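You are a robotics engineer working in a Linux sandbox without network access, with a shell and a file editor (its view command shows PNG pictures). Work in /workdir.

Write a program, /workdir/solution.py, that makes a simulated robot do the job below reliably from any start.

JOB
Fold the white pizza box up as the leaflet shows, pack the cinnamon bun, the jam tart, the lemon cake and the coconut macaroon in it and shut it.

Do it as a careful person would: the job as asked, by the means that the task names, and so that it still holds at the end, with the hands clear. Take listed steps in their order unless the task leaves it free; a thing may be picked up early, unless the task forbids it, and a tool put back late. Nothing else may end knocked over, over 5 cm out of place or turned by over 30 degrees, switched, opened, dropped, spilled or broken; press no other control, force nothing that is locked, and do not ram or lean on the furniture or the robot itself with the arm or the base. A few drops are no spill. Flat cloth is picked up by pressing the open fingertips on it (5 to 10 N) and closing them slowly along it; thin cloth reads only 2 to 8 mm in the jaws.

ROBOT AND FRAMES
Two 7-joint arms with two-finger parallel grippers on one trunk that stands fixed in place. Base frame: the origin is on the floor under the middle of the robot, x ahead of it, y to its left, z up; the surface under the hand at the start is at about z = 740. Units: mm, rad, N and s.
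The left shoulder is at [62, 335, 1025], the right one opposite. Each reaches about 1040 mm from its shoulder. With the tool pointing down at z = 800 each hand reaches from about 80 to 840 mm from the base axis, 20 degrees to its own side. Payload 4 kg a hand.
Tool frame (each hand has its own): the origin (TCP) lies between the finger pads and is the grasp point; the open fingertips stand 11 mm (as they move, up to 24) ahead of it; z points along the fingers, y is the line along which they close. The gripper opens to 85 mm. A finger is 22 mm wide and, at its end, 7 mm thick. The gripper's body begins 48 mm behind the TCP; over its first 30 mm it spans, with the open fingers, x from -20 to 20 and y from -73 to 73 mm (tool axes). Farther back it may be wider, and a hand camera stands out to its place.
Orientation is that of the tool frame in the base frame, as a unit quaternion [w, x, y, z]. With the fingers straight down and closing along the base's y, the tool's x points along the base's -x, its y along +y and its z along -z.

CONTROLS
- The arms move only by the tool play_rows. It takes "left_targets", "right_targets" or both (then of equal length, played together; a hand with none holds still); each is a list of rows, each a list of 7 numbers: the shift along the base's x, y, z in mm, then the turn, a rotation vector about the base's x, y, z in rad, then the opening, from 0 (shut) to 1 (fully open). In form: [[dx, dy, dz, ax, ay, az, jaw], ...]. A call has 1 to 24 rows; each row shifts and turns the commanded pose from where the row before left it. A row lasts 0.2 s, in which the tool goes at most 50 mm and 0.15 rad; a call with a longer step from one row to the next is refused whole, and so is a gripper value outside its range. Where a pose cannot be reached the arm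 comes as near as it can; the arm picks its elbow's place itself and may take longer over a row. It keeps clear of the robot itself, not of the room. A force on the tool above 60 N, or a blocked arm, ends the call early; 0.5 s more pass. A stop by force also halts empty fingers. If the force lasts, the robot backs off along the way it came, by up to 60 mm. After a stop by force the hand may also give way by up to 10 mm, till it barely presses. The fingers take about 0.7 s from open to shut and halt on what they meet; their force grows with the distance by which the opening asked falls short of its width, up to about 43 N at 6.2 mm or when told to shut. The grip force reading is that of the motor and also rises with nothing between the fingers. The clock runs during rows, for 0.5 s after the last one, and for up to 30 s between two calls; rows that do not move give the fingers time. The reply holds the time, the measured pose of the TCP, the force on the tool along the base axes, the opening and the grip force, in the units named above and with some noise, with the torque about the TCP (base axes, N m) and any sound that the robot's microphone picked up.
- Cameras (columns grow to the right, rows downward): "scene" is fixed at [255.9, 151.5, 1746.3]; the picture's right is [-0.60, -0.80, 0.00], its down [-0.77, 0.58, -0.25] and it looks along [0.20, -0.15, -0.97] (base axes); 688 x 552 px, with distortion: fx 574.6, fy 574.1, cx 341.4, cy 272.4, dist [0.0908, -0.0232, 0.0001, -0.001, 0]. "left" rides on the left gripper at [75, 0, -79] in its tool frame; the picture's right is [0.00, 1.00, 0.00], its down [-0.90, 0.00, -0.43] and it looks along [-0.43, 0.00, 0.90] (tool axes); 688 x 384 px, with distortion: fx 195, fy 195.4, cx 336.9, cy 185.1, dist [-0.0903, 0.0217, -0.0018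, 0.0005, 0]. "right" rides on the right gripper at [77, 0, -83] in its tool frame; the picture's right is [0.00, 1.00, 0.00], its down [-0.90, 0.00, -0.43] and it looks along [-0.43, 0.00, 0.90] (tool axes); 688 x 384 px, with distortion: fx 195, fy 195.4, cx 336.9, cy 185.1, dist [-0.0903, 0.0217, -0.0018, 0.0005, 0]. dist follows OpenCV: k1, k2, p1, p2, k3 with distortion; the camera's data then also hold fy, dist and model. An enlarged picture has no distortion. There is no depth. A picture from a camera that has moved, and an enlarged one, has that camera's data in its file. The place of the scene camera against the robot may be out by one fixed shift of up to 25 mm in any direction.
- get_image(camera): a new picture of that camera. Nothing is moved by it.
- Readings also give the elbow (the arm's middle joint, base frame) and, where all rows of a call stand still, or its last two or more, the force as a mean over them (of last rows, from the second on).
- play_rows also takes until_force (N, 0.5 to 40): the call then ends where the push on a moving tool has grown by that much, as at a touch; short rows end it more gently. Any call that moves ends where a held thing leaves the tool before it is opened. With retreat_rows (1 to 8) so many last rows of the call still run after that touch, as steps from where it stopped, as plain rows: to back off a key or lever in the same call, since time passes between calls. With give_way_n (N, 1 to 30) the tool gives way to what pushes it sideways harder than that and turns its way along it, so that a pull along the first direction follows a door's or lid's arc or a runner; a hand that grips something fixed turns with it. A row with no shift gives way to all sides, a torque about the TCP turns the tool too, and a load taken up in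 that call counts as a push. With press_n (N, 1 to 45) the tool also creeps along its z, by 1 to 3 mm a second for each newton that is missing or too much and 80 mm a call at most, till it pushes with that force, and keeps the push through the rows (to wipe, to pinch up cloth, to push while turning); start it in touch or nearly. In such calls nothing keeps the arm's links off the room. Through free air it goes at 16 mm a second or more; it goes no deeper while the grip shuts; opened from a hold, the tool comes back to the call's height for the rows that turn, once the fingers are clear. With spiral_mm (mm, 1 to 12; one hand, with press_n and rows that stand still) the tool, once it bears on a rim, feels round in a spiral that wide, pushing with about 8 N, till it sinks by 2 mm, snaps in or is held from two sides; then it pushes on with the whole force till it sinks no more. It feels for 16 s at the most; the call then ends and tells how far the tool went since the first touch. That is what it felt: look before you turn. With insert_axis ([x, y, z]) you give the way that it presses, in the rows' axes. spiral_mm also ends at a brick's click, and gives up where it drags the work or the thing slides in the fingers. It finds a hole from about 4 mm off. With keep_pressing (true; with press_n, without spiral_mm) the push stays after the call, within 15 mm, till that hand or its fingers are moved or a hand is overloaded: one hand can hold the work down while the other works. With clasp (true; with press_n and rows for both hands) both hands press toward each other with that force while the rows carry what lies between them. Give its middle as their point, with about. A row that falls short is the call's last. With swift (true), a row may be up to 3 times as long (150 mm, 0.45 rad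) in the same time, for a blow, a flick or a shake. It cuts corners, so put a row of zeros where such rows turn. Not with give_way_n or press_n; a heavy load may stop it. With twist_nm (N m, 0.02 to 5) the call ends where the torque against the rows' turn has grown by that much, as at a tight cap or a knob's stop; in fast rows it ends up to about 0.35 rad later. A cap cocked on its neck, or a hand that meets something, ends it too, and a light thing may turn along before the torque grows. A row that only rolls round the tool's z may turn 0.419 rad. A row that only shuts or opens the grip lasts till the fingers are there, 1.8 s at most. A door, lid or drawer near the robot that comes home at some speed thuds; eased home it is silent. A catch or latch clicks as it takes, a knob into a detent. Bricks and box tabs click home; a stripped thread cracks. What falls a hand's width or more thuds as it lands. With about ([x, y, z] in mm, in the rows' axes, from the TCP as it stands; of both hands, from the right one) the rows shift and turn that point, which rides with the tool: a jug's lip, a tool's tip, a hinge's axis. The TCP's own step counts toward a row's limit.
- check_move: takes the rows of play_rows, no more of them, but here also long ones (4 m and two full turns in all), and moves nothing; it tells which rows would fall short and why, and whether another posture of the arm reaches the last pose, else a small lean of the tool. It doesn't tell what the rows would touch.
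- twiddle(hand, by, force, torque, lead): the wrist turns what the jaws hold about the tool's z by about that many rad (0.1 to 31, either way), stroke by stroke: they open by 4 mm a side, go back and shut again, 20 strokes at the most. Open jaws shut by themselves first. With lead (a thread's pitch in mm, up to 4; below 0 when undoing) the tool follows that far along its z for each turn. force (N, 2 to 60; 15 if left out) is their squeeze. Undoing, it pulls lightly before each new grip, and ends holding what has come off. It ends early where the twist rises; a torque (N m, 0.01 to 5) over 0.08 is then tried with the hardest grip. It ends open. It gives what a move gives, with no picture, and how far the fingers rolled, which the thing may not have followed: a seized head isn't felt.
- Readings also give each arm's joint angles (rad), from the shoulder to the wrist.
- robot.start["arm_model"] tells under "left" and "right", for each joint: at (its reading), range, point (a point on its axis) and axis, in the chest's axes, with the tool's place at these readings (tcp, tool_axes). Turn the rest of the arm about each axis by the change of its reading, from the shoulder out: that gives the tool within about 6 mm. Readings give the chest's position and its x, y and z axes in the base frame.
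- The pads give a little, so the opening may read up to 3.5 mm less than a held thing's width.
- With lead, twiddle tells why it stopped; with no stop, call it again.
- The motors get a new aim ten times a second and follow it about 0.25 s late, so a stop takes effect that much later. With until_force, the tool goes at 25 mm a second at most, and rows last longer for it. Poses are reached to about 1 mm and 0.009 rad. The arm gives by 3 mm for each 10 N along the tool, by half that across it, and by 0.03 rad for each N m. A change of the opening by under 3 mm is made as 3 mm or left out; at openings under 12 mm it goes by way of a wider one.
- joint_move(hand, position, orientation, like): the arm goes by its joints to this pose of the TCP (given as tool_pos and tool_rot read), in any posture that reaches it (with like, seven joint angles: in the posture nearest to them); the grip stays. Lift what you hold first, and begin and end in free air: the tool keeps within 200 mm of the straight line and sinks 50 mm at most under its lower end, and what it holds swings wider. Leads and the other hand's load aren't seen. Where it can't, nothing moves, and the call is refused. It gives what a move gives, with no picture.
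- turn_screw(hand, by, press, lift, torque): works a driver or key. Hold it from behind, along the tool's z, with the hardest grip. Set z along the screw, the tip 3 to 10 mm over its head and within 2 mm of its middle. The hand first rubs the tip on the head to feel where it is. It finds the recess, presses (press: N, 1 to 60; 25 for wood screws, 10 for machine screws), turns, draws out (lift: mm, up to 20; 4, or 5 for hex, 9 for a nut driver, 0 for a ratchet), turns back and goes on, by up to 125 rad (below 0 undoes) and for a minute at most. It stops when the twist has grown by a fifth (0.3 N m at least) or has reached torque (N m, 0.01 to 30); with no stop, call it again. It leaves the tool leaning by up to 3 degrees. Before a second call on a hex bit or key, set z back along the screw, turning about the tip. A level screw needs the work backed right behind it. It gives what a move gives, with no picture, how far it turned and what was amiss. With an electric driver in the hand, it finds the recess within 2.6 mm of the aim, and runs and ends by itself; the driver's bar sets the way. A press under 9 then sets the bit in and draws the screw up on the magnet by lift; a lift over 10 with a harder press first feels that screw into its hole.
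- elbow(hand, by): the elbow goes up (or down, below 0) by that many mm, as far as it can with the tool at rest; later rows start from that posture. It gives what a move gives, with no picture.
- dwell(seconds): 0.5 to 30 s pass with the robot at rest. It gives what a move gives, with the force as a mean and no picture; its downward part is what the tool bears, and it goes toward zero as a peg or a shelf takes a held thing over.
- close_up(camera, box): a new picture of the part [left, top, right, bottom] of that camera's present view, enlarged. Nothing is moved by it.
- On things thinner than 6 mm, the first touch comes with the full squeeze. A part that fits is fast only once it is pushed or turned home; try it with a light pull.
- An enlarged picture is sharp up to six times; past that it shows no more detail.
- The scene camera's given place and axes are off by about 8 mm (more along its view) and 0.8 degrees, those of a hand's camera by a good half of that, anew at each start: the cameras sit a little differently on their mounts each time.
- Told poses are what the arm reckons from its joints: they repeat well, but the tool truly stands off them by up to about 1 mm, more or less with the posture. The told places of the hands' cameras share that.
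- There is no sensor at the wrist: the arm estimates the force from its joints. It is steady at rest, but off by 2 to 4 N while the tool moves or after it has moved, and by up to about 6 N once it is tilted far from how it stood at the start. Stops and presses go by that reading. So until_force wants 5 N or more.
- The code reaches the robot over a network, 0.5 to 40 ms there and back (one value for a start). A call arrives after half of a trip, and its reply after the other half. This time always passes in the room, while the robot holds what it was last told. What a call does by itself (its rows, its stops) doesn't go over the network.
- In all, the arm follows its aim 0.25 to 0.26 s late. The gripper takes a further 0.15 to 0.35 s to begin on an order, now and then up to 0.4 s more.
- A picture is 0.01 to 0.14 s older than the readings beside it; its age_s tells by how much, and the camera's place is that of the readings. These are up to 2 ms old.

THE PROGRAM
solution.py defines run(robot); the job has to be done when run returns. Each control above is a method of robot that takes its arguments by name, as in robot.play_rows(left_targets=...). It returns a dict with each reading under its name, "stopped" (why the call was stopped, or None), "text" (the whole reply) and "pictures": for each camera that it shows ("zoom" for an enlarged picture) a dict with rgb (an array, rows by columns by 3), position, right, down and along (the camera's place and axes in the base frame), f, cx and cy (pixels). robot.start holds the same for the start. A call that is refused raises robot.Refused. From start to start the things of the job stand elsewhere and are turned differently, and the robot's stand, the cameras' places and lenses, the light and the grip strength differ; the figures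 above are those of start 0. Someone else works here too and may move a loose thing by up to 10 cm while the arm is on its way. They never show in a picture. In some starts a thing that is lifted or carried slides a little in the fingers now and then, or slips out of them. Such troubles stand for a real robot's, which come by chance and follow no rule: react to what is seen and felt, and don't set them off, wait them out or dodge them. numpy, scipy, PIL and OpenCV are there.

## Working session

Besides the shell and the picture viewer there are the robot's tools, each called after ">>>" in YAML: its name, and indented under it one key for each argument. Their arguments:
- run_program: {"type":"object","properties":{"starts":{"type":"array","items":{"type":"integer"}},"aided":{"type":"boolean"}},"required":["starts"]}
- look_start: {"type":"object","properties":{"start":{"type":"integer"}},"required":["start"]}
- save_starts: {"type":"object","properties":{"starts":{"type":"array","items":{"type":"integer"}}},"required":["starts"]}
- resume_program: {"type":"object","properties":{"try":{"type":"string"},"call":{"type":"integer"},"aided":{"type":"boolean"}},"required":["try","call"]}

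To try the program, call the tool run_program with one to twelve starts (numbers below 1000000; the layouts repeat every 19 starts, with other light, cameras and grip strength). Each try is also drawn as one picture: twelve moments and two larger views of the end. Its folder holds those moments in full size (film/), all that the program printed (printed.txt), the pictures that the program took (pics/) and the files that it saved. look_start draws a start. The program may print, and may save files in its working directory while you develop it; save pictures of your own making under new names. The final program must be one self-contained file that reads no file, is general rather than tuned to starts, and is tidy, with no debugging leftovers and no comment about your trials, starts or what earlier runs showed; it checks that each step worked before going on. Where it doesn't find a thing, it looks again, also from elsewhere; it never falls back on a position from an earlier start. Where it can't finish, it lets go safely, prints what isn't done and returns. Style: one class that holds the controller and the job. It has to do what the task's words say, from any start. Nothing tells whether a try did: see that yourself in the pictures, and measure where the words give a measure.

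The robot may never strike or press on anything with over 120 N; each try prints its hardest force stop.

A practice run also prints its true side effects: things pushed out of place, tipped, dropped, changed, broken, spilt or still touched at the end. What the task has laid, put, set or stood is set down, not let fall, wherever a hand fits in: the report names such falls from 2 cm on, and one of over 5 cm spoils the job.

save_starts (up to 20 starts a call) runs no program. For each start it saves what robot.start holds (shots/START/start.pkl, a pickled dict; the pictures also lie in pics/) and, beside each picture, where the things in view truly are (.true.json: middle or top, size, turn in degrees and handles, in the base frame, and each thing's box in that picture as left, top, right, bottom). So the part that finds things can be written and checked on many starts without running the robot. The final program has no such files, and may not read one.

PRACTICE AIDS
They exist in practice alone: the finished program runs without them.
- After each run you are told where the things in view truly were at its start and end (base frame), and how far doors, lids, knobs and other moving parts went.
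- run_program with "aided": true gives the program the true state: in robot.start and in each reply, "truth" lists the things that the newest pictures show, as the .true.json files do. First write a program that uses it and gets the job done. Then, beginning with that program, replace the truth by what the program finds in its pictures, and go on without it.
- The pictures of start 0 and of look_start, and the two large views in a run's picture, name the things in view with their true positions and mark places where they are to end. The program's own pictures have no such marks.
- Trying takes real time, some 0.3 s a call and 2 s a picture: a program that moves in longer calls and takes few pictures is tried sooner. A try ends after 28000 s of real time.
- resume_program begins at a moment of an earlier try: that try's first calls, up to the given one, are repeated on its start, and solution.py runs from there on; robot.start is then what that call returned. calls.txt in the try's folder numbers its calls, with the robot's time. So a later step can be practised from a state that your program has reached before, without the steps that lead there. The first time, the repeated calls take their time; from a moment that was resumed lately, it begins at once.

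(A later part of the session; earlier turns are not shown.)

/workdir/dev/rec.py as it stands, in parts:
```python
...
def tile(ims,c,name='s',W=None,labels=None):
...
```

>>> run_program:
  starts: [1000,1001,1002,1003,1004,1005,1006,1007,1008,1009]

```text
start 1000: the program ran to its end; ended at 888 s after 513 calls; force stops 0; side effects: none; picture: runs/076_start1000/film.png
truly, at the start (base frame, mm): white pizza box middle [518.0, -2.0, 741.0], turned -166.0 degrees; cinnamon bun middle [597.0, 335.0, 759.0], turned -111.0 degrees; white pizza box inside top [518.0, -4.0, 743.0], turned -166.0 degrees; jam tart middle [567.0, 257.0, 759.0], turned -31.0 degrees; lemon cake middle [675.0, 305.0, 760.0], turned 49.0 degrees; coconut macaroon middle [645.0, 227.0, 761.0], turned 129.0 degrees; white pizza box back wall middle [544.0, -105.0, 741.0], turned to -0.0 degrees (shut 90.0, open 0.0); white pizza box right back ear middle [446.0, -130.0, 741.0], turned to 0.0 degrees (shut 90.0, open 0.0); white pizza box left back ear middle [642.0, -80.0, 741.0], turned to 0.0 degrees (shut 90.0, open 0.0); white pizza box lid middle [569.0, -203.0, 741.0], turned to 0.0 degrees (shut 90.0, open 0.0); white pizza box right side middle [420.0, -28.0, 741.0], turned to -0.0 degrees (shut 90.0, open 0.0); white pizza box left side middle [616.0, 23.0, 741.0], turned to -0.0 degrees (shut 90.0, open 0.0); white pizza box right lid wing middle [482.0, -229.0, 741.0], turned to 0.0 degrees (shut 90.0, open 0.0); white pizza box left lid wing middle [658.0, -184.0, 741.0], turned to 0.0 degrees (shut 90.0, open 0.0); white pizza box front wall middle [491.0, 100.0, 741.0], turned to -0.0 degrees (shut 90.0, open 0.0); white pizza box right front ear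 middle [393.0, 77.0, 741.0], turned to -0.0 degrees (shut 90.0, open 0.0)
truly, at the end (base frame, mm): white pizza box middle [507.0, -36.0, 741.0], turned -180.0 degrees; cinnamon bun middle [536.0, -67.0, 753.0], turned -112.0 degrees; white pizza box inside top [507.0, -38.0, 743.0], turned -180.0 degrees; jam tart middle [477.0, -11.0, 753.0], turned -30.0 degrees; lemon cake middle [480.0, -66.0, 754.0], turned 49.0 degrees; coconut macaroon middle [534.0, -10.0, 755.0], turned 129.0 degrees; small cake board middle [621.0, 281.0, 744.0], turned 69.0 degrees
truly, parts that move: white pizza box back wall turns from 90 (shut) to 0 (open) degrees: -0 at the start, -0.4 to 90.7 on the way, 88 at the end; white pizza box right back ear turns from 90 (shut) to 0 (open) degrees: 0 at the start, -52.7 to 165.5 on the way, 94.5 at the end; white pizza box left back ear turns from 90 (shut) to 0 (open) degrees: 0 at the start, -73.8 to 163.7 on the way, 95.1 at the end; white pizza box lid turns from 90 (shut) to 0 (open) degrees: 0 at the start, -1.5 to 91.7 on the way, 91.7 at the end; white pizza box right side turns from 90 (shut) to 0 (open) degrees: -0 at the start, -0 to 153.2 on the way, 89.6 at the end; white pizza box left side turns from 90 (shut) to 0 (open) degrees: -0 at the start, -0 to 159.4 on the way, 90.3 at the end; white pizza box right lid wing turns from 90 (shut) to 0 (open) degrees: 0 at the start, 0 to 163.6 on the way, 95.6 at the end; white pizza box left lid wing turns from 90 (shut) to 0 (open) degrees: 0 at the start, 0 to 168.6 on the way, 98.1 at the end
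The box is folded, packed and shut.

start 1001: the program ran to its end; ended at 855 s after 501 calls; force stops 0; side effects: none; picture: runs/076_start1001/film.png
truly, at the start (base frame, mm): white pizza box middle [550.0, -164.0, 741.0], turned -172.0 degrees; cinnamon bun middle [370.0, 208.0, 759.0], turned -26.0 degrees; white pizza box inside top [550.0, -166.0, 743.0], turned -172.0 degrees; jam tart middle [445.0, 170.0, 759.0], turned 54.0 degrees; lemon cake middle [408.0, 283.0, 760.0], turned 134.0 degrees; coconut macaroon middle [483.0, 246.0, 761.0], turned -146.0 degrees; small cake board middle [426.0, 227.0, 744.0], turned 154.0 degrees; white pizza box right front ear middle [435.0, -72.0, 741.0], turned to -0.0 degrees (shut 90.0, open 0.0); white pizza box right side middle [450.0, -178.0, 741.0], turned to -0.0 degrees (shut 90.0, open 0.0); white pizza box front wall middle [535.0, -59.0, 741.0], turned to -0.0 degrees (shut 90.0, open 0.0); white pizza box wall top middle [531.0, -31.0, 741.0], turned to -0.0 degrees (shut 90.0, open 0.0); white pizza box inner wall middle [527.0, -4.0, 741.0], turned to 0.0 degrees (shut 90.0, open 0.0); white pizza box right back ear middle [465.0, -283.0, 741.0], turned to 0.0 degrees (shut 90.0, open 0.0); white pizza box left front ear middle [635.0, -43.0, 741.0], turned to -0.0 degrees (shut 90.0, open 0.0); white pizza box left side middle [650.0, -150.0, 741.0], turned to -0.0 degrees (shut 90.0, open 0.0); white pizza box back wall middle [565.0, -269.0, 741.0], turned to -0.0 degrees (shut 90.0, open 0.0)
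truly, at the end (base frame, mm): white pizza box middle [499.0, -6.0, 741.0], turned -180.0 degrees; cinnamon bun middle [526.0, -35.0, 753.0], turned -29.0 degrees; white pizza box inside top [499.0, -8.0, 743.0], turned -180.0 degrees; jam tart middle [471.0, 19.0, 753.0], turned 54.0 degrees; lemon cake middle [470.0, -36.0, 754.0], turned 133.0 degrees; coconut macaroon middle [526.0, 21.0, 755.0], turned -148.0 degrees; small cake board middle [426.0, 227.0, 744.0], turned 154.0 degrees
truly, parts that move: white pizza box right front ear turns from 90 (shut) to 0 (open) degrees: -0 at the start, -50.4 to 151.3 on the way, 89.6 at the end; white pizza box right side turns from 90 (shut) to 0 (open) degrees: -0 at the start, -0 to 152.5 on the way, 89.1 at the end; white pizza box front wall turns from 90 (shut) to 0 (open) degrees: -0 at the start, -0.1 to 91.1 on the way, 89.5 at the end; white pizza box wall top turns from 90 (shut) to 0 (open) degrees: -0 at the start, -3.3 to 97.5 on the way, 82.4 at the end; white pizza box inner wall turns from 90 (shut) to 0 (open) degrees: 0 at the start, 0 to 109.2 on the way, 96.7 at the end; white pizza box right back ear turns from 90 (shut) to 0 (open) degrees: 0 at the start, -50.4 to 172 on the way, 100.6 at the end; white pizza box left front ear turns from 90 (shut) to 0 (open) degrees: -0 at the start, -73.3 to 146.5 on the way, 89.6 at the end; white pizza box left side turns from 90 (shut) to 0 (open) degrees: -0 at the start, -0 to 159.3 on the way, 90.2 at the end
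The box is folded, packed and shut.

start 1002: the program ran to its end; ended at 945 s after 542 calls; force stops 0; side effects: none; picture: runs/076_start1002/film.png
truly, at the start (base frame, mm): white pizza box middle [611.0, -271.0, 741.0], turned -155.0 degrees; cinnamon bun middle [539.0, 165.0, 759.0], turned -165.0 degrees; white pizza box inside top [612.0, -272.0, 743.0], turned -155.0 degrees; jam tart middle [457.0, 143.0, 759.0], turned -85.0 degrees; lemon cake middle [560.0, 83.0, 760.0], turned -5.0 degrees; coconut macaroon middle [478.0, 62.0, 761.0], turned 75.0 degrees; white pizza box right front ear middle [474.0, -217.0, 742.0], turned to 0.0 degrees (shut 90.0, open 0.0); small cake board middle [508.0, 113.0, 744.0], turned 15.0 degrees; white pizza box inner wall middle [542.0, -125.0, 742.0], turned to 0.0 degrees (shut 90.0, open 0.0); white pizza box wall top middle [554.0, -150.0, 742.0], turned to 0.0 degrees (shut 90.0, open 0.0); white pizza box front wall middle [566.0, -175.0, 742.0], turned to 0.0 degrees (shut 90.0, open 0.0); white pizza box right side middle [520.0, -314.0, 741.0], turned to 0.0 degrees (shut 90.0, open 0.0); white pizza box left front ear middle [656.0, -130.0, 741.0], turned to -0.0 degrees (shut 90.0, open 0.0); white pizza box right back ear middle [566.0, -410.0, 741.0], turned to 0.0 degrees (shut 90.0, open 0.0); white pizza box left side middle [703.0, -227.0, 741.0], turned to 0.0 degrees (shut 90.0, open 0.0); white pizza box back wall middle [657.0, -367.0, 742.0], turned to 0.1 degrees (shut 90.0, open 0.0)
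truly, at the end (base frame, mm): white pizza box middle [543.0, -100.0, 741.0], turned -179.0 degrees; cinnamon bun middle [571.0, -130.0, 753.0], turned -166.0 degrees; white pizza box inside top [543.0, -102.0, 743.0], turned -179.0 degrees; jam tart middle [514.0, -75.0, 753.0], turned -86.0 degrees; lemon cake middle [517.0, -130.0, 754.0], turned -4.0 degrees; coconut macaroon middle [568.0, -73.0, 755.0], turned 75.0 degrees; white pizza box right back ear middle [495.0, -179.0, 766.0], turned to 89.8 degrees (shut 90.0, open 0.0); white pizza box back wall middle [544.0, -183.0, 766.0], turned to 87.3 degrees (shut 90.0, open 0.0); white pizza box left back ear middle [593.0, -178.0, 766.0], turned to 89.4 degrees (shut 90.0, open 0.0)
truly, parts that move: white pizza box right front ear turns from 90 (shut) to 0 (open) degrees: 0 at the start, -75.3 to 148.8 on the way, 89.6 at the end; white pizza box inner wall turns from 90 (shut) to 0 (open) degrees: 0 at the start, 0 to 109.2 on the way, 91.1 at the end; white pizza box wall top turns from 90 (shut) to 0 (open) degrees: 0 at the start, -3.4 to 98 on the way, 88.1 at the end; white pizza box front wall turns from 90 (shut) to 0 (open) degrees: 0 at the start, 0 to 91.4 on the way, 89.4 at the end; white pizza box right side turns from 90 (shut) to 0 (open) degrees: 0 at the start, 0 to 159.9 on the way, 90.2 at the end; white pizza box left front ear turns from 90 (shut) to 0 (open) degrees: -0 at the start, -34.8 to 146.6 on the way, 89.6 at the end; white pizza box right back ear turns from 90 (shut) to 0 (open) degrees: 0 at the start, -75.2 to 164.2 on the way, 89.8 at the end; white pizza box left side turns from 90 (shut) to 0 (open) degrees: 0 at the start, 0 to 148.5 on the way, 89.2 at the end
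The box is folded, packed and shut.

start 1003: the program ran to its end; ended at 973 s after 559 calls; force stops 0; side effects: none; picture: runs/076_start1003/film.png
truly, at the start (base frame, mm): white pizza box middle [619.0, -294.0, 742.0], turned -160.0 degrees; cinnamon bun middle [533.0, -10.0, 759.0], turned 90.0 degrees; white pizza box inside top [619.0, -295.0, 743.0], turned -160.0 degrees; jam tart middle [533.0, 74.0, 759.0], turned 170.0 degrees; lemon cake middle [449.0, -11.0, 760.0], turned -110.0 degrees; coconut macaroon middle [449.0, 73.0, 761.0], turned -30.0 degrees; white pizza box right side middle [524.0, -328.0, 742.0], turned to 0.0 degrees (shut 90.0, open 0.0); white pizza box right front ear middle [487.0, -227.0, 742.0], turned to -0.0 degrees (shut 90.0, open 0.0); white pizza box front wall middle [583.0, -194.0, 742.0], turned to -0.0 degrees (shut 90.0, open 0.0); white pizza box right back ear middle [560.0, -427.0, 742.0], turned to 0.0 degrees (shut 90.0, open 0.0); white pizza box wall top middle [573.0, -167.0, 742.0], turned to 0.0 degrees (shut 90.0, open 0.0); white pizza box back wall middle [655.0, -393.0, 742.0], turned to 0.2 degrees (shut 90.0, open 0.0); white pizza box inner wall middle [564.0, -141.0, 742.0], turned to 0.0 degrees (shut 90.0, open 0.0); white pizza box left side middle [714.0, -259.0, 742.0], turned to 0.0 degrees (shut 90.0, open 0.0); white pizza box left front ear middle [677.0, -158.0, 742.0], turned to -0.0 degrees (shut 90.0, open 0.0); white pizza box left back ear middle [750.0, -359.0, 741.0], turned to 0.0 degrees (shut 90.0, open 0.0)
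truly, at the end (base frame, mm): white pizza box middle [475.0, -188.0, 741.0], turned -175.0 degrees; cinnamon bun middle [505.0, -218.0, 753.0], turned 90.0 degrees; white pizza box inside top [475.0, -189.0, 743.0], turned -175.0 degrees; jam tart middle [446.0, -166.0, 753.0], turned 170.0 degrees; lemon cake middle [451.0, -221.0, 754.0], turned -112.0 degrees; coconut macaroon middle [501.0, -159.0, 755.0], turned -28.0 degrees; white pizza box right back ear middle [434.0, -269.0, 766.0], turned to 91.4 degrees (shut 90.0, open 0.0); white pizza box back wall middle [483.0, -270.0, 766.0], turned to 87.7 degrees (shut 90.0, open 0.0); white pizza box left back ear middle [531.0, -260.0, 766.0], turned to 91.4 degrees (shut 90.0, open 0.0); white pizza box lid middle [476.0, -195.0, 788.0], turned to 94.1 degrees (shut 90.0, open 0.0); white pizza box right lid wing middle [406.0, -199.0, 769.0], turned to 95.0 degrees (shut 90.0, open 0.0); white pizza box right side middle [399.0, -195.0, 766.0], turned to 90.3 degrees (shut 90.0, open 0.0); white pizza box left lid wing middle [545.0, -185.0, 769.0], turned to 97.3 degrees (shut 90.0, open 0.0); white pizza box left side middle [551.0, -180.0, 766.0], turned to 90.2 degrees (shut 90.0, open 0.0); white pizza box wall top middle [468.0, -109.0, 791.0], turned to 83.1 degrees (shut 90.0, open 0.0)
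truly, parts that move: white pizza box right side turns from 90 (shut) to 0 (open) degrees: 0 at the start, 0 to 159.8 on the way, 90.3 at the end; white pizza box right front ear turns from 90 (shut) to 0 (open) degrees: -0 at the start, -75.2 to 147.9 on the way, 89.6 at the end; white pizza box front wall turns from 90 (shut) to 0 (open) degrees: -0 at the start, -0 to 91.1 on the way, 89.5 at the end; white pizza box right back ear turns from 90 (shut) to 0 (open) degrees: 0 at the start, -75.1 to 162.4 on the way, 91.4 at the end; white pizza box wall top turns from 90 (shut) to 0 (open) degrees: 0 at the start, 0 to 98.3 on the way, 83.1 at the end; white pizza box back wall turns from 90 (shut) to 0 (open) degrees: 0.2 at the start, -1 to 90.7 on the way, 87.7 at the end; white pizza box inner wall turns from 90 (shut) to 0 (open) degrees: 0 at the start, -1.5 to 109.4 on the way, 96 at the end; white pizza box left side turns from 90 (shut) to 0 (open) degrees: 0 at the start, 0 to 158.8 on the way, 90.2 at the end
The box is folded, packed and shut.

start 1004: the program ran to its end; ended at 882 s after 505 calls; force stops 1, the hardest at 60 N; side effects: none; picture: runs/076_start1004/film.png
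truly, at the start (base frame, mm): white pizza box middle [328.0, -187.0, 741.0], turned -154.0 degrees; cinnamon bun middle [423.0, 121.0, 759.0], turned 115.0 degrees; white pizza box inside top [328.0, -188.0, 743.0], turned -154.0 degrees; jam tart middle [387.0, 197.0, 759.0], turned -165.0 degrees; lemon cake middle [347.0, 85.0, 760.0], turned -85.0 degrees; coconut macaroon middle [311.0, 161.0, 761.0], turned -5.0 degrees; white pizza box left lid wing middle [501.0, -337.0, 741.0], turned to 0.0 degrees (shut 90.0, open 0.0); white pizza box lid middle [418.0, -373.0, 741.0], turned to 0.0 degrees (shut 90.0, open 0.0); white pizza box left back ear middle [465.0, -238.0, 741.0], turned to 0.0 degrees (shut 90.0, open 0.0); white pizza box lid flap middle [460.0, -460.0, 741.0], turned to 0.0 degrees (shut 90.0, open 0.0); white pizza box back wall middle [374.0, -282.0, 741.0], turned to -0.0 degrees (shut 90.0, open 0.0); white pizza box right lid wing middle [337.0, -416.0, 741.0], turned to 0.0 degrees (shut 90.0, open 0.0); small cake board middle [367.0, 141.0, 744.0], turned -65.0 degrees; white pizza box left side middle [419.0, -143.0, 741.0], turned to -0.0 degrees (shut 90.0, open 0.0); white pizza box right back ear middle [283.0, -326.0, 741.0], turned to 0.0 degrees (shut 90.0, open 0.0); small red t-shirt middle [673.0, -551.0, 772.0], its own corners (two of the hem, then the upper outer ends) [[594.0, -555.0, 741.0], [666.0, -547.0, 741.0], [722.0, -649.0, 741.0], [618.0, -474.0, 741.0]], the middle of its top edge [757.0, -573.0, 745.0], 20% lying open
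truly, at the end (base frame, mm): white pizza box middle [409.0, -213.0, 741.0], turned -169.0 degrees; cinnamon bun middle [441.0, -237.0, 753.0], turned 116.0 degrees; white pizza box inside top [409.0, -215.0, 743.0], turned -169.0 degrees; jam tart middle [376.0, -193.0, 753.0], turned -166.0 degrees; lemon cake middle [387.0, -249.0, 754.0], turned -84.0 degrees; coconut macaroon middle [430.0, -182.0, 755.0], turned -5.0 degrees; white pizza box right back ear middle [376.0, -300.0, 766.0], turned to 90.4 degrees (shut 90.0, open 0.0); white pizza box back wall middle [425.0, -295.0, 766.0], turned to 87.4 degrees (shut 90.0, open 0.0); white pizza box left back ear middle [472.0, -280.0, 766.0], turned to 91.2 degrees (shut 90.0, open 0.0); white pizza box lid middle [410.0, -221.0, 793.0], turned to 90.7 degrees (shut 90.0, open 0.0); white pizza box right lid wing middle [341.0, -231.0, 774.0], turned to 95.7 degrees (shut 90.0, open 0.0); white pizza box right side middle [334.0, -229.0, 766.0], turned to 89.4 degrees (shut 90.0, open 0.0); small red t-shirt middle [673.0, -551.0, 772.0], its own corners (two of the hem, then the upper outer ends) [[594.0, -555.0, 741.0], [666.0, -547.0, 741.0], [722.0, -649.0, 741.0], [618.0, -474.0, 741.0]], the middle of its top edge [757.0, -573.0, 745.0], 20% lying open; white pizza box left side middle [484.0, -198.0, 766.0], turned to 90.1 degrees (shut 90.0, open 0.0); white pizza box wall top middle [393.0, -136.0, 791.0], turned to 89.9 degrees (shut 90.0, open 0.0); white pizza box lid flap middle [395.0, -145.0, 776.0], turned to 88.6 degrees (shut 90.0, open 0.0)
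truly, parts that move: white pizza box left lid wing turns from 90 (shut) to 0 (open) degrees: 0 at the start, 0 to 164.1 on the way, 96 at the end; white pizza box lid turns from 90 (shut) to 0 (open) degrees: 0 at the start, -1.5 to 90.7 on the way, 90.7 at the end; white pizza box left back ear turns from 90 (shut) to 0 (open) degrees: 0 at the start, -73.2 to 163.7 on the way, 91.2 at the end; white pizza box lid flap turns from 90 (shut) to 0 (open) degrees: 0 at the start, -1.6 to 110 on the way, 88.6 at the end; white pizza box back wall turns from 90 (shut) to 0 (open) degrees: -0 at the start, -0.5 to 90.5 on the way, 87.4 at the end; white pizza box right lid wing turns from 90 (shut) to 0 (open) degrees: 0 at the start, 0 to 163.5 on the way, 95.7 at the end; white pizza box left side turns from 90 (shut) to 0 (open) degrees: -0 at the start, -0 to 159.2 on the way, 90.1 at the end; white pizza box right back ear turns from 90 (shut) to 0 (open) degrees: 0 at the start, -43.8 to 155.7 on the way, 90.4 at the end
The box is folded, packed and shut.

start 1005: the program ran to its end; ended at 859 s after 505 calls; force stops 0; side effects: none; picture: runs/076_start1005/film.png
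truly, at the start (base frame, mm): white pizza box middle [426.0, -72.0, 741.0], turned 155.0 degrees; cinnamon bun middle [354.0, 301.0, 759.0], turned -57.0 degrees; white pizza box inside top [425.0, -74.0, 743.0], turned 155.0 degrees; jam tart middle [399.0, 231.0, 759.0], turned 23.0 degrees; lemon cake middle [425.0, 347.0, 760.0], turned 103.0 degrees; coconut macaroon middle [470.0, 276.0, 761.0], turned -177.0 degrees; white pizza box front wall middle [471.0, 25.0, 741.0], turned to -0.0 degrees (shut 90.0, open 0.0); white pizza box wall top middle [482.0, 50.0, 741.0], turned to -0.0 degrees (shut 90.0, open 0.0); white pizza box inner wall middle [494.0, 75.0, 741.0], turned to 0.0 degrees (shut 90.0, open 0.0); white pizza box left front ear middle [563.0, -17.0, 741.0], turned to -0.0 degrees (shut 90.0, open 0.0); white pizza box left side middle [518.0, -114.0, 741.0], turned to -0.0 degrees (shut 90.0, open 0.0); white pizza box right front ear middle [379.0, 68.0, 741.0], turned to -0.0 degrees (shut 90.0, open 0.0); white pizza box right side middle [334.0, -30.0, 741.0], turned to -0.0 degrees (shut 90.0, open 0.0); white pizza box back wall middle [382.0, -169.0, 741.0], turned to -0.0 degrees (shut 90.0, open 0.0); white pizza box left back ear middle [474.0, -210.0, 741.0], turned to 0.0 degrees (shut 90.0, open 0.0); white pizza box right back ear middle [290.0, -126.0, 741.0], turned to 0.0 degrees (shut 90.0, open 0.0)
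truly, at the end (base frame, mm): white pizza box middle [506.0, -17.0, 741.0], turned -179.0 degrees; cinnamon bun middle [535.0, -48.0, 753.0], turned -58.0 degrees; white pizza box inside top [506.0, -19.0, 743.0], turned -179.0 degrees; jam tart middle [479.0, 8.0, 753.0], turned 23.0 degrees; lemon cake middle [478.0, -47.0, 754.0], turned 103.0 degrees; coconut macaroon middle [533.0, 9.0, 755.0], turned -178.0 degrees; small cake board middle [412.0, 289.0, 744.0], turned 123.0 degrees; small red t-shirt middle [723.0, -501.0, 772.0], its own corners (two of the hem, then the upper outer ends) [[644.0, -505.0, 741.0], [716.0, -497.0, 741.0], [772.0, -599.0, 741.0], [668.0, -424.0, 741.0]], the middle of its top edge [807.0, -523.0, 745.0], 20% lying open
truly, parts that move: white pizza box front wall turns from 90 (shut) to 0 (open) degrees: -0 at the start, -0 to 91.2 on the way, 89.4 at the end; white pizza box wall top turns from 90 (shut) to 0 (open) degrees: -0 at the start, -0 to 97.8 on the way, 86.1 at the end; white pizza box inner wall turns from 90 (shut) to 0 (open) degrees: 0 at the start, -5.6 to 108.9 on the way, 93 at the end; white pizza box left front ear turns from 90 (shut) to 0 (open) degrees: -0 at the start, -73.6 to 151.3 on the way, 89.6 at the end; white pizza box left side turns from 90 (shut) to 0 (open) degrees: -0 at the start, -0 to 159.4 on the way, 90.1 at the end; white pizza box right front ear turns from 90 (shut) to 0 (open) degrees: -0 at the start, -52.8 to 155 on the way, 89.6 at the end; white pizza box right side turns from 90 (shut) to 0 (open) degrees: -0 at the start, -0 to 153.3 on the way, 89.9 at the end; white pizza box back wall turns from 90 (shut) to 0 (open) degrees: -0 at the start, -0.3 to 90.8 on the way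, 87.9 at the end
The box is folded, packed and shut.

start 1006: the program ran to its end; ended at 894 s after 508 calls; force stops 1, the hardest at 60 N; side effects: none; picture: runs/076_start1006/film.png
truly, at the start (base frame, mm): white pizza box middle [382.0, -202.0, 741.0], turned 11.0 degrees; cinnamon bun middle [509.0, 250.0, 759.0], turned 133.0 degrees; white pizza box inside top [382.0, -201.0, 743.0], turned 11.0 degrees; jam tart middle [452.0, 312.0, 759.0], turned -147.0 degrees; lemon cake middle [448.0, 193.0, 760.0], turned -67.0 degrees; coconut macaroon middle [390.0, 254.0, 761.0], turned 13.0 degrees; white pizza box right back ear middle [461.0, -79.0, 741.0], turned to 0.0 degrees (shut 90.0, open 0.0); white pizza box right lid wing middle [431.0, 22.0, 741.0], turned to 0.0 degrees (shut 90.0, open 0.0); white pizza box back wall middle [362.0, -98.0, 741.0], turned to -0.0 degrees (shut 90.0, open 0.0); small cake board middle [450.0, 252.0, 744.0], turned -47.0 degrees; white pizza box lid middle [342.0, 1.0, 741.0], turned to 0.0 degrees (shut 90.0, open 0.0); white pizza box right side middle [481.0, -183.0, 741.0], turned to -0.0 degrees (shut 90.0, open 0.0); white pizza box lid flap middle [323.0, 95.0, 741.0], turned to 0.0 degrees (shut 90.0, open 0.0); white pizza box left lid wing middle [252.0, -14.0, 741.0], turned to 0.0 degrees (shut 90.0, open 0.0); white pizza box left back ear middle [263.0, -118.0, 741.0], turned to 0.0 degrees (shut 90.0, open 0.0); white pizza box right front ear middle [502.0, -288.0, 741.0], turned to -0.0 degrees (shut 90.0, open 0.0)
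truly, at the end (base frame, mm): white pizza box middle [421.0, -227.0, 741.0], turned -1.0 degrees; cinnamon bun middle [449.0, -198.0, 753.0], turned 134.0 degrees; white pizza box inside top [421.0, -226.0, 743.0], turned -1.0 degrees; jam tart middle [395.0, -254.0, 753.0], turned -148.0 degrees; lemon cake middle [394.0, -196.0, 754.0], turned -66.0 degrees; coconut macaroon middle [450.0, -255.0, 755.0], turned 13.0 degrees; white pizza box wall top middle [419.0, -306.0, 791.0], turned to 84.7 degrees (shut 90.0, open 0.0); white pizza box lid flap middle [420.0, -298.0, 777.0], turned to 89.2 degrees (shut 90.0, open 0.0); white pizza box front wall middle [419.0, -309.0, 766.0], turned to 89.4 degrees (shut 90.0, open 0.0); white pizza box inner wall middle [420.0, -302.0, 767.0], turned to 94.4 degrees (shut 90.0, open 0.0); white pizza box lid middle [421.0, -220.0, 794.0], turned to 90.1 degrees (shut 90.0, open 0.0); white pizza box left lid wing middle [350.0, -223.0, 775.0], turned to 93.2 degrees (shut 90.0, open 0.0); small cake board middle [450.0, 252.0, 744.0], turned -47.0 degrees; white pizza box left side middle [345.0, -226.0, 766.0], turned to 90.6 degrees (shut 90.0, open 0.0); white pizza box right lid wing middle [492.0, -226.0, 775.0], turned to 94.9 degrees (shut 90.0, open 0.0); white pizza box right side middle [497.0, -229.0, 766.0], turned to 91.2 degrees (shut 90.0, open 0.0)
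truly, parts that move: white pizza box right back ear turns from 90 (shut) to 0 (open) degrees: 0 at the start, -73.6 to 158.7 on the way, 90.1 at the end; white pizza box right lid wing turns from 90 (shut) to 0 (open) degrees: 0 at the start, 0 to 162.4 on the way, 94.9 at the end; white pizza box back wall turns from 90 (shut) to 0 (open) degrees: -0 at the start, -0.7 to 90.5 on the way, 88.6 at the end; white pizza box lid turns from 90 (shut) to 0 (open) degrees: 0 at the start, -1.6 to 90.1 on the way, 90.1 at the end; white pizza box right side turns from 90 (shut) to 0 (open) degrees: -0 at the start, -0 to 159.4 on the way, 91.2 at the end; white pizza box lid flap turns from 90 (shut) to 0 (open) degrees: 0 at the start, -2.1 to 110.5 on the way, 89.2 at the end; white pizza box left lid wing turns from 90 (shut) to 0 (open) degrees: 0 at the start, 0 to 159.6 on the way, 93.2 at the end; white pizza box left back ear turns from 90 (shut) to 0 (open) degrees: 0 at the start, -72.7 to 170.1 on the way, 99.4 at the end
The box is folded, packed and shut.

start 1007: the program ran to its end; ended at 871 s after 505 calls; force stops 0; side effects: none; picture: runs/076_start1007/film.png
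truly, at the start (base frame, mm): white pizza box middle [530.0, -80.0, 741.0], turned 164.0 degrees; cinnamon bun middle [423.0, 157.0, 759.0], turned 9.0 degrees; white pizza box inside top [529.0, -82.0, 743.0], turned 164.0 degrees; jam tart middle [506.0, 170.0, 759.0], turned 89.0 degrees; lemon cake middle [410.0, 240.0, 760.0], turned 169.0 degrees; coconut macaroon middle [492.0, 253.0, 761.0], turned -111.0 degrees; small cake board middle [458.0, 205.0, 744.0], turned -171.0 degrees; white pizza box right side middle [432.0, -53.0, 741.0], turned to -0.0 degrees (shut 90.0, open 0.0); white pizza box right back ear middle [404.0, -155.0, 741.0], turned to 0.0 degrees (shut 90.0, open 0.0); white pizza box right front ear middle [462.0, 50.0, 741.0], turned to -0.0 degrees (shut 90.0, open 0.0); white pizza box back wall middle [501.0, -183.0, 741.0], turned to -0.0 degrees (shut 90.0, open 0.0); white pizza box front wall middle [558.0, 22.0, 741.0], turned to -0.0 degrees (shut 90.0, open 0.0); white pizza box inner wall middle [573.0, 75.0, 741.0], turned to 0.0 degrees (shut 90.0, open 0.0); white pizza box wall top middle [566.0, 49.0, 741.0], turned to -0.0 degrees (shut 90.0, open 0.0); white pizza box right lid wing middle [385.0, -258.0, 741.0], turned to 0.0 degrees (shut 90.0, open 0.0); white pizza box lid middle [473.0, -280.0, 741.0], turned to 0.0 degrees (shut 90.0, open 0.0)
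truly, at the end (base frame, mm): white pizza box middle [508.0, -60.0, 741.0], turned -179.0 degrees; cinnamon bun middle [535.0, -89.0, 753.0], turned 8.0 degrees; white pizza box inside top [508.0, -62.0, 743.0], turned -179.0 degrees; jam tart middle [480.0, -35.0, 753.0], turned 90.0 degrees; lemon cake middle [481.0, -89.0, 754.0], turned 170.0 degrees; coconut macaroon middle [534.0, -35.0, 755.0], turned -111.0 degrees; small cake board middle [458.0, 205.0, 744.0], turned -171.0 degrees; white pizza box right back ear middle [460.0, -137.0, 766.0], turned to 94.6 degrees (shut 90.0, open 0.0); white pizza box back wall middle [509.0, -142.0, 766.0], turned to 88.2 degrees (shut 90.0, open 0.0)
truly, parts that move: white pizza box right side turns from 90 (shut) to 0 (open) degrees: -0 at the start, -0 to 153.8 on the way, 89.8 at the end; white pizza box right back ear turns from 90 (shut) to 0 (open) degrees: 0 at the start, -54.6 to 164 on the way, 94.6 at the end; white pizza box right front ear turns from 90 (shut) to 0 (open) degrees: -0 at the start, -54.6 to 151.7 on the way, 89.6 at the end; white pizza box back wall turns from 90 (shut) to 0 (open) degrees: -0 at the start, -1.1 to 90.7 on the way, 88.2 at the end; white pizza box front wall turns from 90 (shut) to 0 (open) degrees: -0 at the start, -0 to 108.7 on the way, 89.4 at the end; white pizza box inner wall turns from 90 (shut) to 0 (open) degrees: 0 at the start, -0.3 to 121 on the way, 87.5 at the end; white pizza box wall top turns from 90 (shut) to 0 (open) degrees: -0 at the start, -2.1 to 95.1 on the way, 91.7 at the end; white pizza box right lid wing turns from 90 (shut) to 0 (open) degrees: 0 at the start, 0 to 166.8 on the way, 97.5 at the end
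The box is folded, packed and shut.

start 1008: the program ran to its end; ended at 874 s after 509 calls; force stops 0; side effects: none; picture: runs/076_start1008/film.png
truly, at the start (base frame, mm): white pizza box middle [404.0, -196.0, 741.0], turned -173.0 degrees; cinnamon bun middle [508.0, 32.0, 759.0], turned 8.0 degrees; white pizza box inside top [404.0, -198.0, 743.0], turned -173.0 degrees; jam tart middle [591.0, 43.0, 759.0], turned 88.0 degrees; lemon cake middle [497.0, 115.0, 760.0], turned 168.0 degrees; coconut macaroon middle [580.0, 126.0, 761.0], turned -112.0 degrees; small cake board middle [544.0, 79.0, 744.0], turned -172.0 degrees; white pizza box front wall middle [391.0, -91.0, 741.0], turned to -0.0 degrees (shut 90.0, open 0.0); white pizza box left side middle [504.0, -184.0, 741.0], turned to -0.0 degrees (shut 90.0, open 0.0); white pizza box left front ear middle [491.0, -77.0, 741.0], turned to -0.0 degrees (shut 90.0, open 0.0); white pizza box wall top middle [387.0, -63.0, 741.0], turned to -0.0 degrees (shut 90.0, open 0.0); white pizza box inner wall middle [384.0, -36.0, 741.0], turned to 0.0 degrees (shut 90.0, open 0.0); white pizza box right side middle [303.0, -208.0, 741.0], turned to 0.0 degrees (shut 90.0, open 0.0); white pizza box right front ear middle [290.0, -102.0, 741.0], turned to -0.0 degrees (shut 90.0, open 0.0); white pizza box back wall middle [416.0, -302.0, 741.0], turned to -0.0 degrees (shut 90.0, open 0.0); white pizza box left back ear middle [516.0, -289.0, 741.0], turned to 0.0 degrees (shut 90.0, open 0.0)
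truly, at the end (base frame, mm): white pizza box middle [504.0, -156.0, 741.0], turned -177.0 degrees; cinnamon bun middle [533.0, -186.0, 753.0], turned 20.0 degrees; white pizza box inside top [504.0, -158.0, 743.0], turned -177.0 degrees; jam tart middle [475.0, -132.0, 753.0], turned 99.0 degrees; lemon cake middle [477.0, -187.0, 754.0], turned -179.0 degrees; coconut macaroon middle [531.0, -127.0, 755.0], turned -100.0 degrees; white pizza box right back ear middle [459.0, -236.0, 766.0], turned to 90.7 degrees (shut 90.0, open 0.0); white pizza box back wall middle [508.0, -239.0, 766.0], turned to 87.7 degrees (shut 90.0, open 0.0); white pizza box left back ear middle [556.0, -232.0, 765.0], turned to 91.1 degrees (shut 90.0, open 0.0); white pizza box right lid wing middle [434.0, -164.0, 769.0], turned to 95.6 degrees (shut 90.0, open 0.0); white pizza box lid middle [504.0, -163.0, 788.0], turned to 94.1 degrees (shut 90.0, open 0.0); white pizza box right side middle [427.0, -160.0, 766.0], turned to 90.3 degrees (shut 90.0, open 0.0); white pizza box left lid wing middle [573.0, -157.0, 769.0], turned to 97.7 degrees (shut 90.0, open 0.0)
truly, parts that move: white pizza box front wall turns from 90 (shut) to 0 (open) degrees: -0 at the start, -0 to 91.2 on the way, 89.4 at the end; white pizza box left side turns from 90 (shut) to 0 (open) degrees: -0 at the start, -0 to 159.7 on the way, 91 at the end; white pizza box left front ear turns from 90 (shut) to 0 (open) degrees: -0 at the start, -74.7 to 150 on the way, 89.6 at the end; white pizza box wall top turns from 90 (shut) to 0 (open) degrees: -0 at the start, -1.6 to 98.6 on the way, 88.6 at the end; white pizza box inner wall turns from 90 (shut) to 0 (open) degrees: 0 at the start, 0 to 109.7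 on the way, 90.6 at the end; white pizza box right side turns from 90 (shut) to 0 (open) degrees: 0 at the start, 0 to 159.6 on the way, 90.3 at the end; white pizza box right front ear turns from 90 (shut) to 0 (open) degrees: -0 at the start, -74.4 to 144.9 on the way, 89.6 at the end; white pizza box back wall turns from 90 (shut) to 0 (open) degrees: -0 at the start, -0.7 to 90.6 on the way, 87.7 at the end
The box is folded, packed and shut.

start 1009: the program ran to its end; ended at 889 s after 511 calls; force stops 0; side effects: none; picture: runs/076_start1009/film.png
truly, at the start (base frame, mm): white pizza box middle [507.0, -249.0, 741.0], turned -168.0 degrees; cinnamon bun middle [438.0, 136.0, 759.0], turned -15.0 degrees; white pizza box inside top [507.0, -251.0, 743.0], turned -168.0 degrees; jam tart middle [519.0, 115.0, 759.0], turned 65.0 degrees; lemon cake middle [459.0, 217.0, 760.0], turned 145.0 degrees; coconut macaroon middle [541.0, 196.0, 761.0], turned -135.0 degrees; small cake board middle [489.0, 166.0, 744.0], turned 165.0 degrees; white pizza box right front ear middle [385.0, -166.0, 741.0], turned to -0.0 degrees (shut 90.0, open 0.0); white pizza box front wall middle [484.0, -145.0, 741.0], turned to -0.0 degrees (shut 90.0, open 0.0); white pizza box wall top middle [478.0, -118.0, 741.0], turned to -0.0 degrees (shut 90.0, open 0.0); white pizza box inner wall middle [472.0, -91.0, 741.0], turned to 0.0 degrees (shut 90.0, open 0.0); white pizza box right side middle [408.0, -271.0, 741.0], turned to -0.0 degrees (shut 90.0, open 0.0); white pizza box left front ear middle [582.0, -123.0, 741.0], turned to -0.0 degrees (shut 90.0, open 0.0); white pizza box left side middle [605.0, -228.0, 741.0], turned to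 -0.0 degrees (shut 90.0, open 0.0); white pizza box right back ear middle [430.0, -374.0, 741.0], turned to 0.0 degrees (shut 90.0, open 0.0); white pizza box back wall middle [529.0, -353.0, 741.0], turned to -0.0 degrees (shut 90.0, open 0.0)
truly, at the end (base frame, mm): white pizza box middle [493.0, -58.0, 741.0], turned -179.0 degrees; cinnamon bun middle [521.0, -88.0, 753.0], turned -14.0 degrees; white pizza box inside top [493.0, -60.0, 743.0], turned -179.0 degrees; jam tart middle [465.0, -31.0, 753.0], turned 65.0 degrees; lemon cake middle [467.0, -88.0, 754.0], turned 146.0 degrees; coconut macaroon middle [520.0, -28.0, 755.0], turned -135.0 degrees; small cake board middle [489.0, 166.0, 744.0], turned 165.0 degrees; white pizza box right back ear middle [446.0, -138.0, 766.0], turned to 89.8 degrees (shut 90.0, open 0.0); white pizza box back wall middle [495.0, -141.0, 766.0], turned to 87.3 degrees (shut 90.0, open 0.0)
truly, parts that move: white pizza box right front ear turns from 90 (shut) to 0 (open) degrees: -0 at the start, -71.7 to 148.5 on the way, 89.6 at the end; white pizza box front wall turns from 90 (shut) to 0 (open) degrees: -0 at the start, -0 to 91.2 on the way, 89.4 at the end; white pizza box wall top turns from 90 (shut) to 0 (open) degrees: -0 at the start, -1.5 to 98.1 on the way, 88.4 at the end; white pizza box inner wall turns from 90 (shut) to 0 (open) degrees: 0 at the start, -1.1 to 109.7 on the way, 90.7 at the end; white pizza box right side turns from 90 (shut) to 0 (open) degrees: -0 at the start, -0 to 158.7 on the way, 90.1 at the end; white pizza box left front ear turns from 90 (shut) to 0 (open) degrees: -0 at the start, -72.6 to 152.6 on the way, 89.6 at the end; white pizza box left side turns from 90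 (shut) to 0 (open) degrees: -0 at the start, -0 to 159.1 on the way, 90.5 at the end; white pizza box right back ear turns from 90 (shut) to 0 (open) degrees: 0 at the start, -71.6 to 159.5 on the way, 89.8 at the end
The box is folded, packed and shut.
```

```bash
cd /workdir && cmp solution.py dev/final.py && echo same && ls runs | tail -15 && ls runs/076_start1000 runs/076_start1000/film && cat dev/rec.py | head -60
```

```text
same
072_start88
072_start94
073_start72
074_start18
075_start94
076_start1000
076_start1001
076_start1002
076_start1003
076_start1004
076_start1005
076_start1006
076_start1007
076_start1008
076_start1009
runs/076_start1000:
calls.txt
film
film.png
pics
printed.txt
solution.py

runs/076_start1000/film:
00_0s.png
01_41s.png
02_65s.png
03_105s.png
04_154s.png
05_220s.png
06_277s.png
07_391s.png
08_546s.png
09_714s.png
10_793s.png
11_888s.png
import glob,pickle,cv2,numpy as np,sys,time
np.set_printoptions(precision=2,suppress=True,linewidth=200)
def load(run,tag=None,hand=None):
    out=[]
    for f in sorted(glob.glob(f'/workdir/runs/{run}/r_*.pkl')):
        d=pickle.load(open(f,'rb'))
        if tag and not d['tag'].startswith(tag): continue
        if hand and d['hand']!=hand: continue
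        d['rgb']=cv2.imdecode(d['png'],1); d['run']=f.split('/')[-2]; out.append(d)
    return out
def tile(ims,c,name='s',W=None,labels=None):
    W=W or min(ims[0].shape[1],1900//c); H=int(W*max(i.shape[0]/i.shape[1] for i in ims)); o=[]
    for j,im in enumerate(ims):
        if im.ndim==2: im=np.dstack([im]*3)
        k=min(W/im.shape[1],H/im.shape[0]); im=cv2.resize(np.ascontiguousarray(im[:,:,::-1]).astype(np.uint8),None,fx=k,fy=k,interpolation=cv2.INTER_AREA)[:H,:W]
        z=np.zeros((H,W,3),np.uint8); z[:im.shape[0],:im.shape[1]]=im
        if labels: cv2.putText(z,str(labels[j]),(4,H-6),0,.5,(0,255,255),1)
        o.append(z)
    while len(o)%c: o.append(o[0]*0)
    cv2.imwrite(f'/workdir/pics/{name}.png',np.vstack([np.hstack(o[i:i+c]) for i in range(0,len(o),c)]))
```

```bash
cd /workdir && python3 -c "
import sys,glob,cv2
sys.path.insert(0,'dev')
from rec import tile
ims=[];lb=[]
for d in sorted(glob.glob('runs/076_*')):
    f=sorted(glob.glob(d+'/film/*.png'))[-1]
    im=cv2.imread(f); print(im.shape, cv2.imread(d+'/film.png').shape)
    ims.append(im[:,:,::-1]); lb.append(d[-4:])
tile(ims,4,'end076',labels=lb)
"
```

```text
(400, 640, 3) (1000, 1280, 3)
(400, 640, 3) (1000, 1280, 3)
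(400, 640, 3) (1000, 1280, 3)
(400, 640, 3) (1000, 1280, 3)
(400, 640, 3) (1000, 1280, 3)
(400, 640, 3) (1000, 1280, 3)
(400, 640, 3) (1000, 1280, 3)
(400, 640, 3) (1000, 1280, 3)
(400, 640, 3) (1000, 1280, 3)
(400, 640, 3) (1000, 1280, 3)
```

View /workdir/runs/076_start1004/film.png

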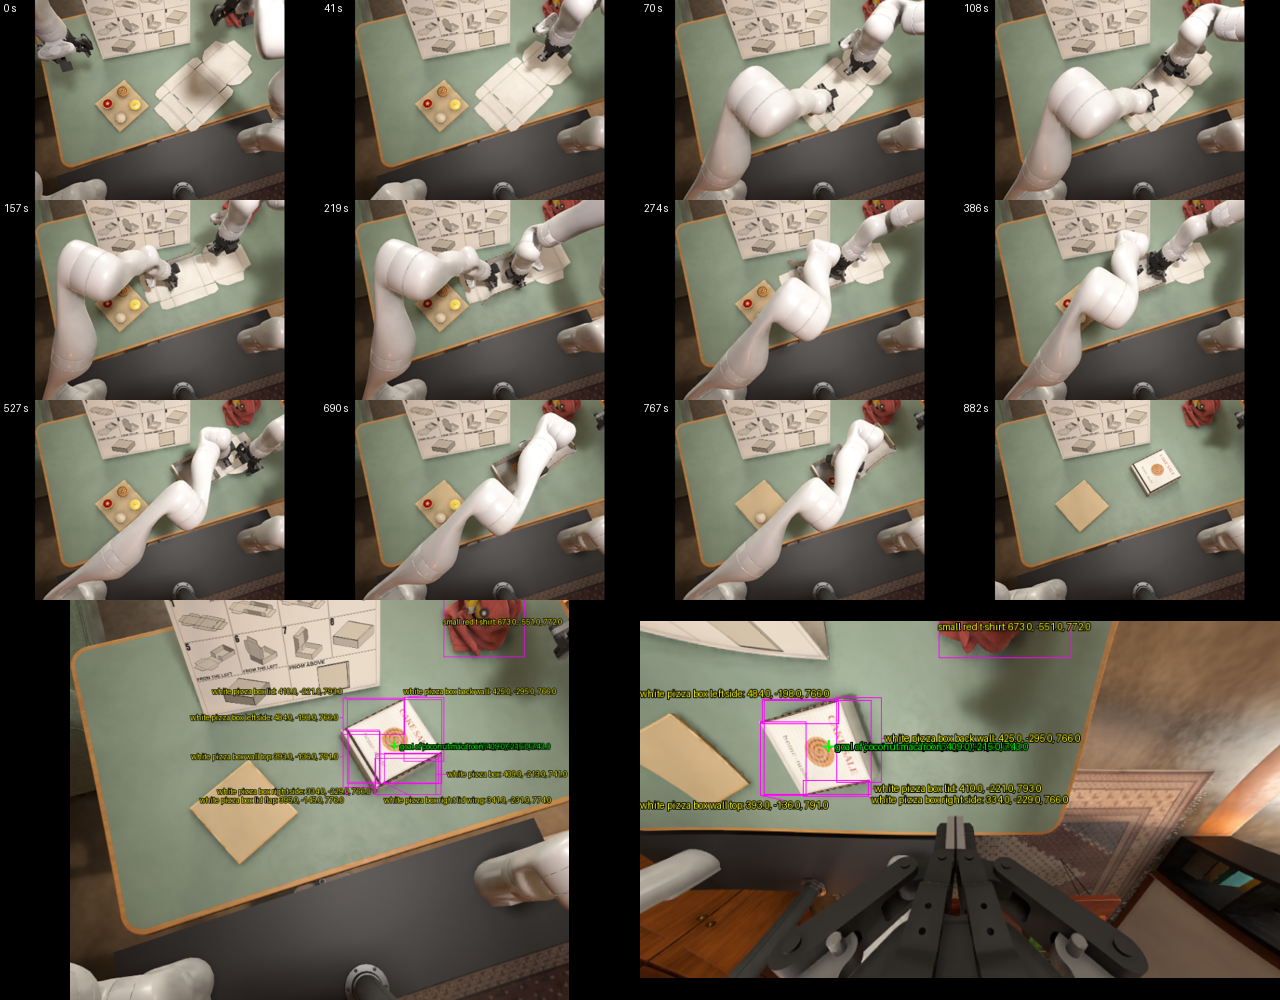

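```bash
cd /workdir && ls runs/076_start1000/pics | tail -8; python3 -c "
import sys,glob,cv2
sys.path.insert(0,'dev')
from rec import tile
ims=[];lb=[]
for d in sorted(glob.glob('runs/076_*')):
    f=sorted(glob.glob(d+'/pics/*.png'))[-1]
    im=cv2.imread(f); print(f,im.shape)
    ims.append(im[:,:,::-1]); lb.append(d[-4:])
tile(ims,3,'end076b',labels=lb)
"; grep -n -i -E "force|stop" runs/076_start1004/calls.txt | head -20; head -5 runs/076_start1004/calls.txt
```

```text
543_left.json
543_left.png
544_zoom.json
544_zoom.png
547_left.json
547_left.png
564_left.json
564_left.png
runs/076_start1000/pics/564_left.png (384, 688, 3)
runs/076_start1001/pics/553_left.png (384, 688, 3)
runs/076_start1002/pics/595_left.png (384, 688, 3)
runs/076_start1003/pics/612_left.png (384, 688, 3)
runs/076_start1004/pics/557_left.png (384, 688, 3)
runs/076_start1005/pics/556_left.png (384, 688, 3)
runs/076_start1006/pics/559_right.png (384, 688, 3)
runs/076_start1007/pics/557_left.png (384, 688, 3)
runs/076_start1008/pics/560_left.png (384, 688, 3)
runs/076_start1009/pics/563_left.png (384, 688, 3)
1 9.2 s joint_move
2 16.9 s joint_move
3 19.1 s play_rows
4 19.4 s get_image
5 19.8 s get_image
```

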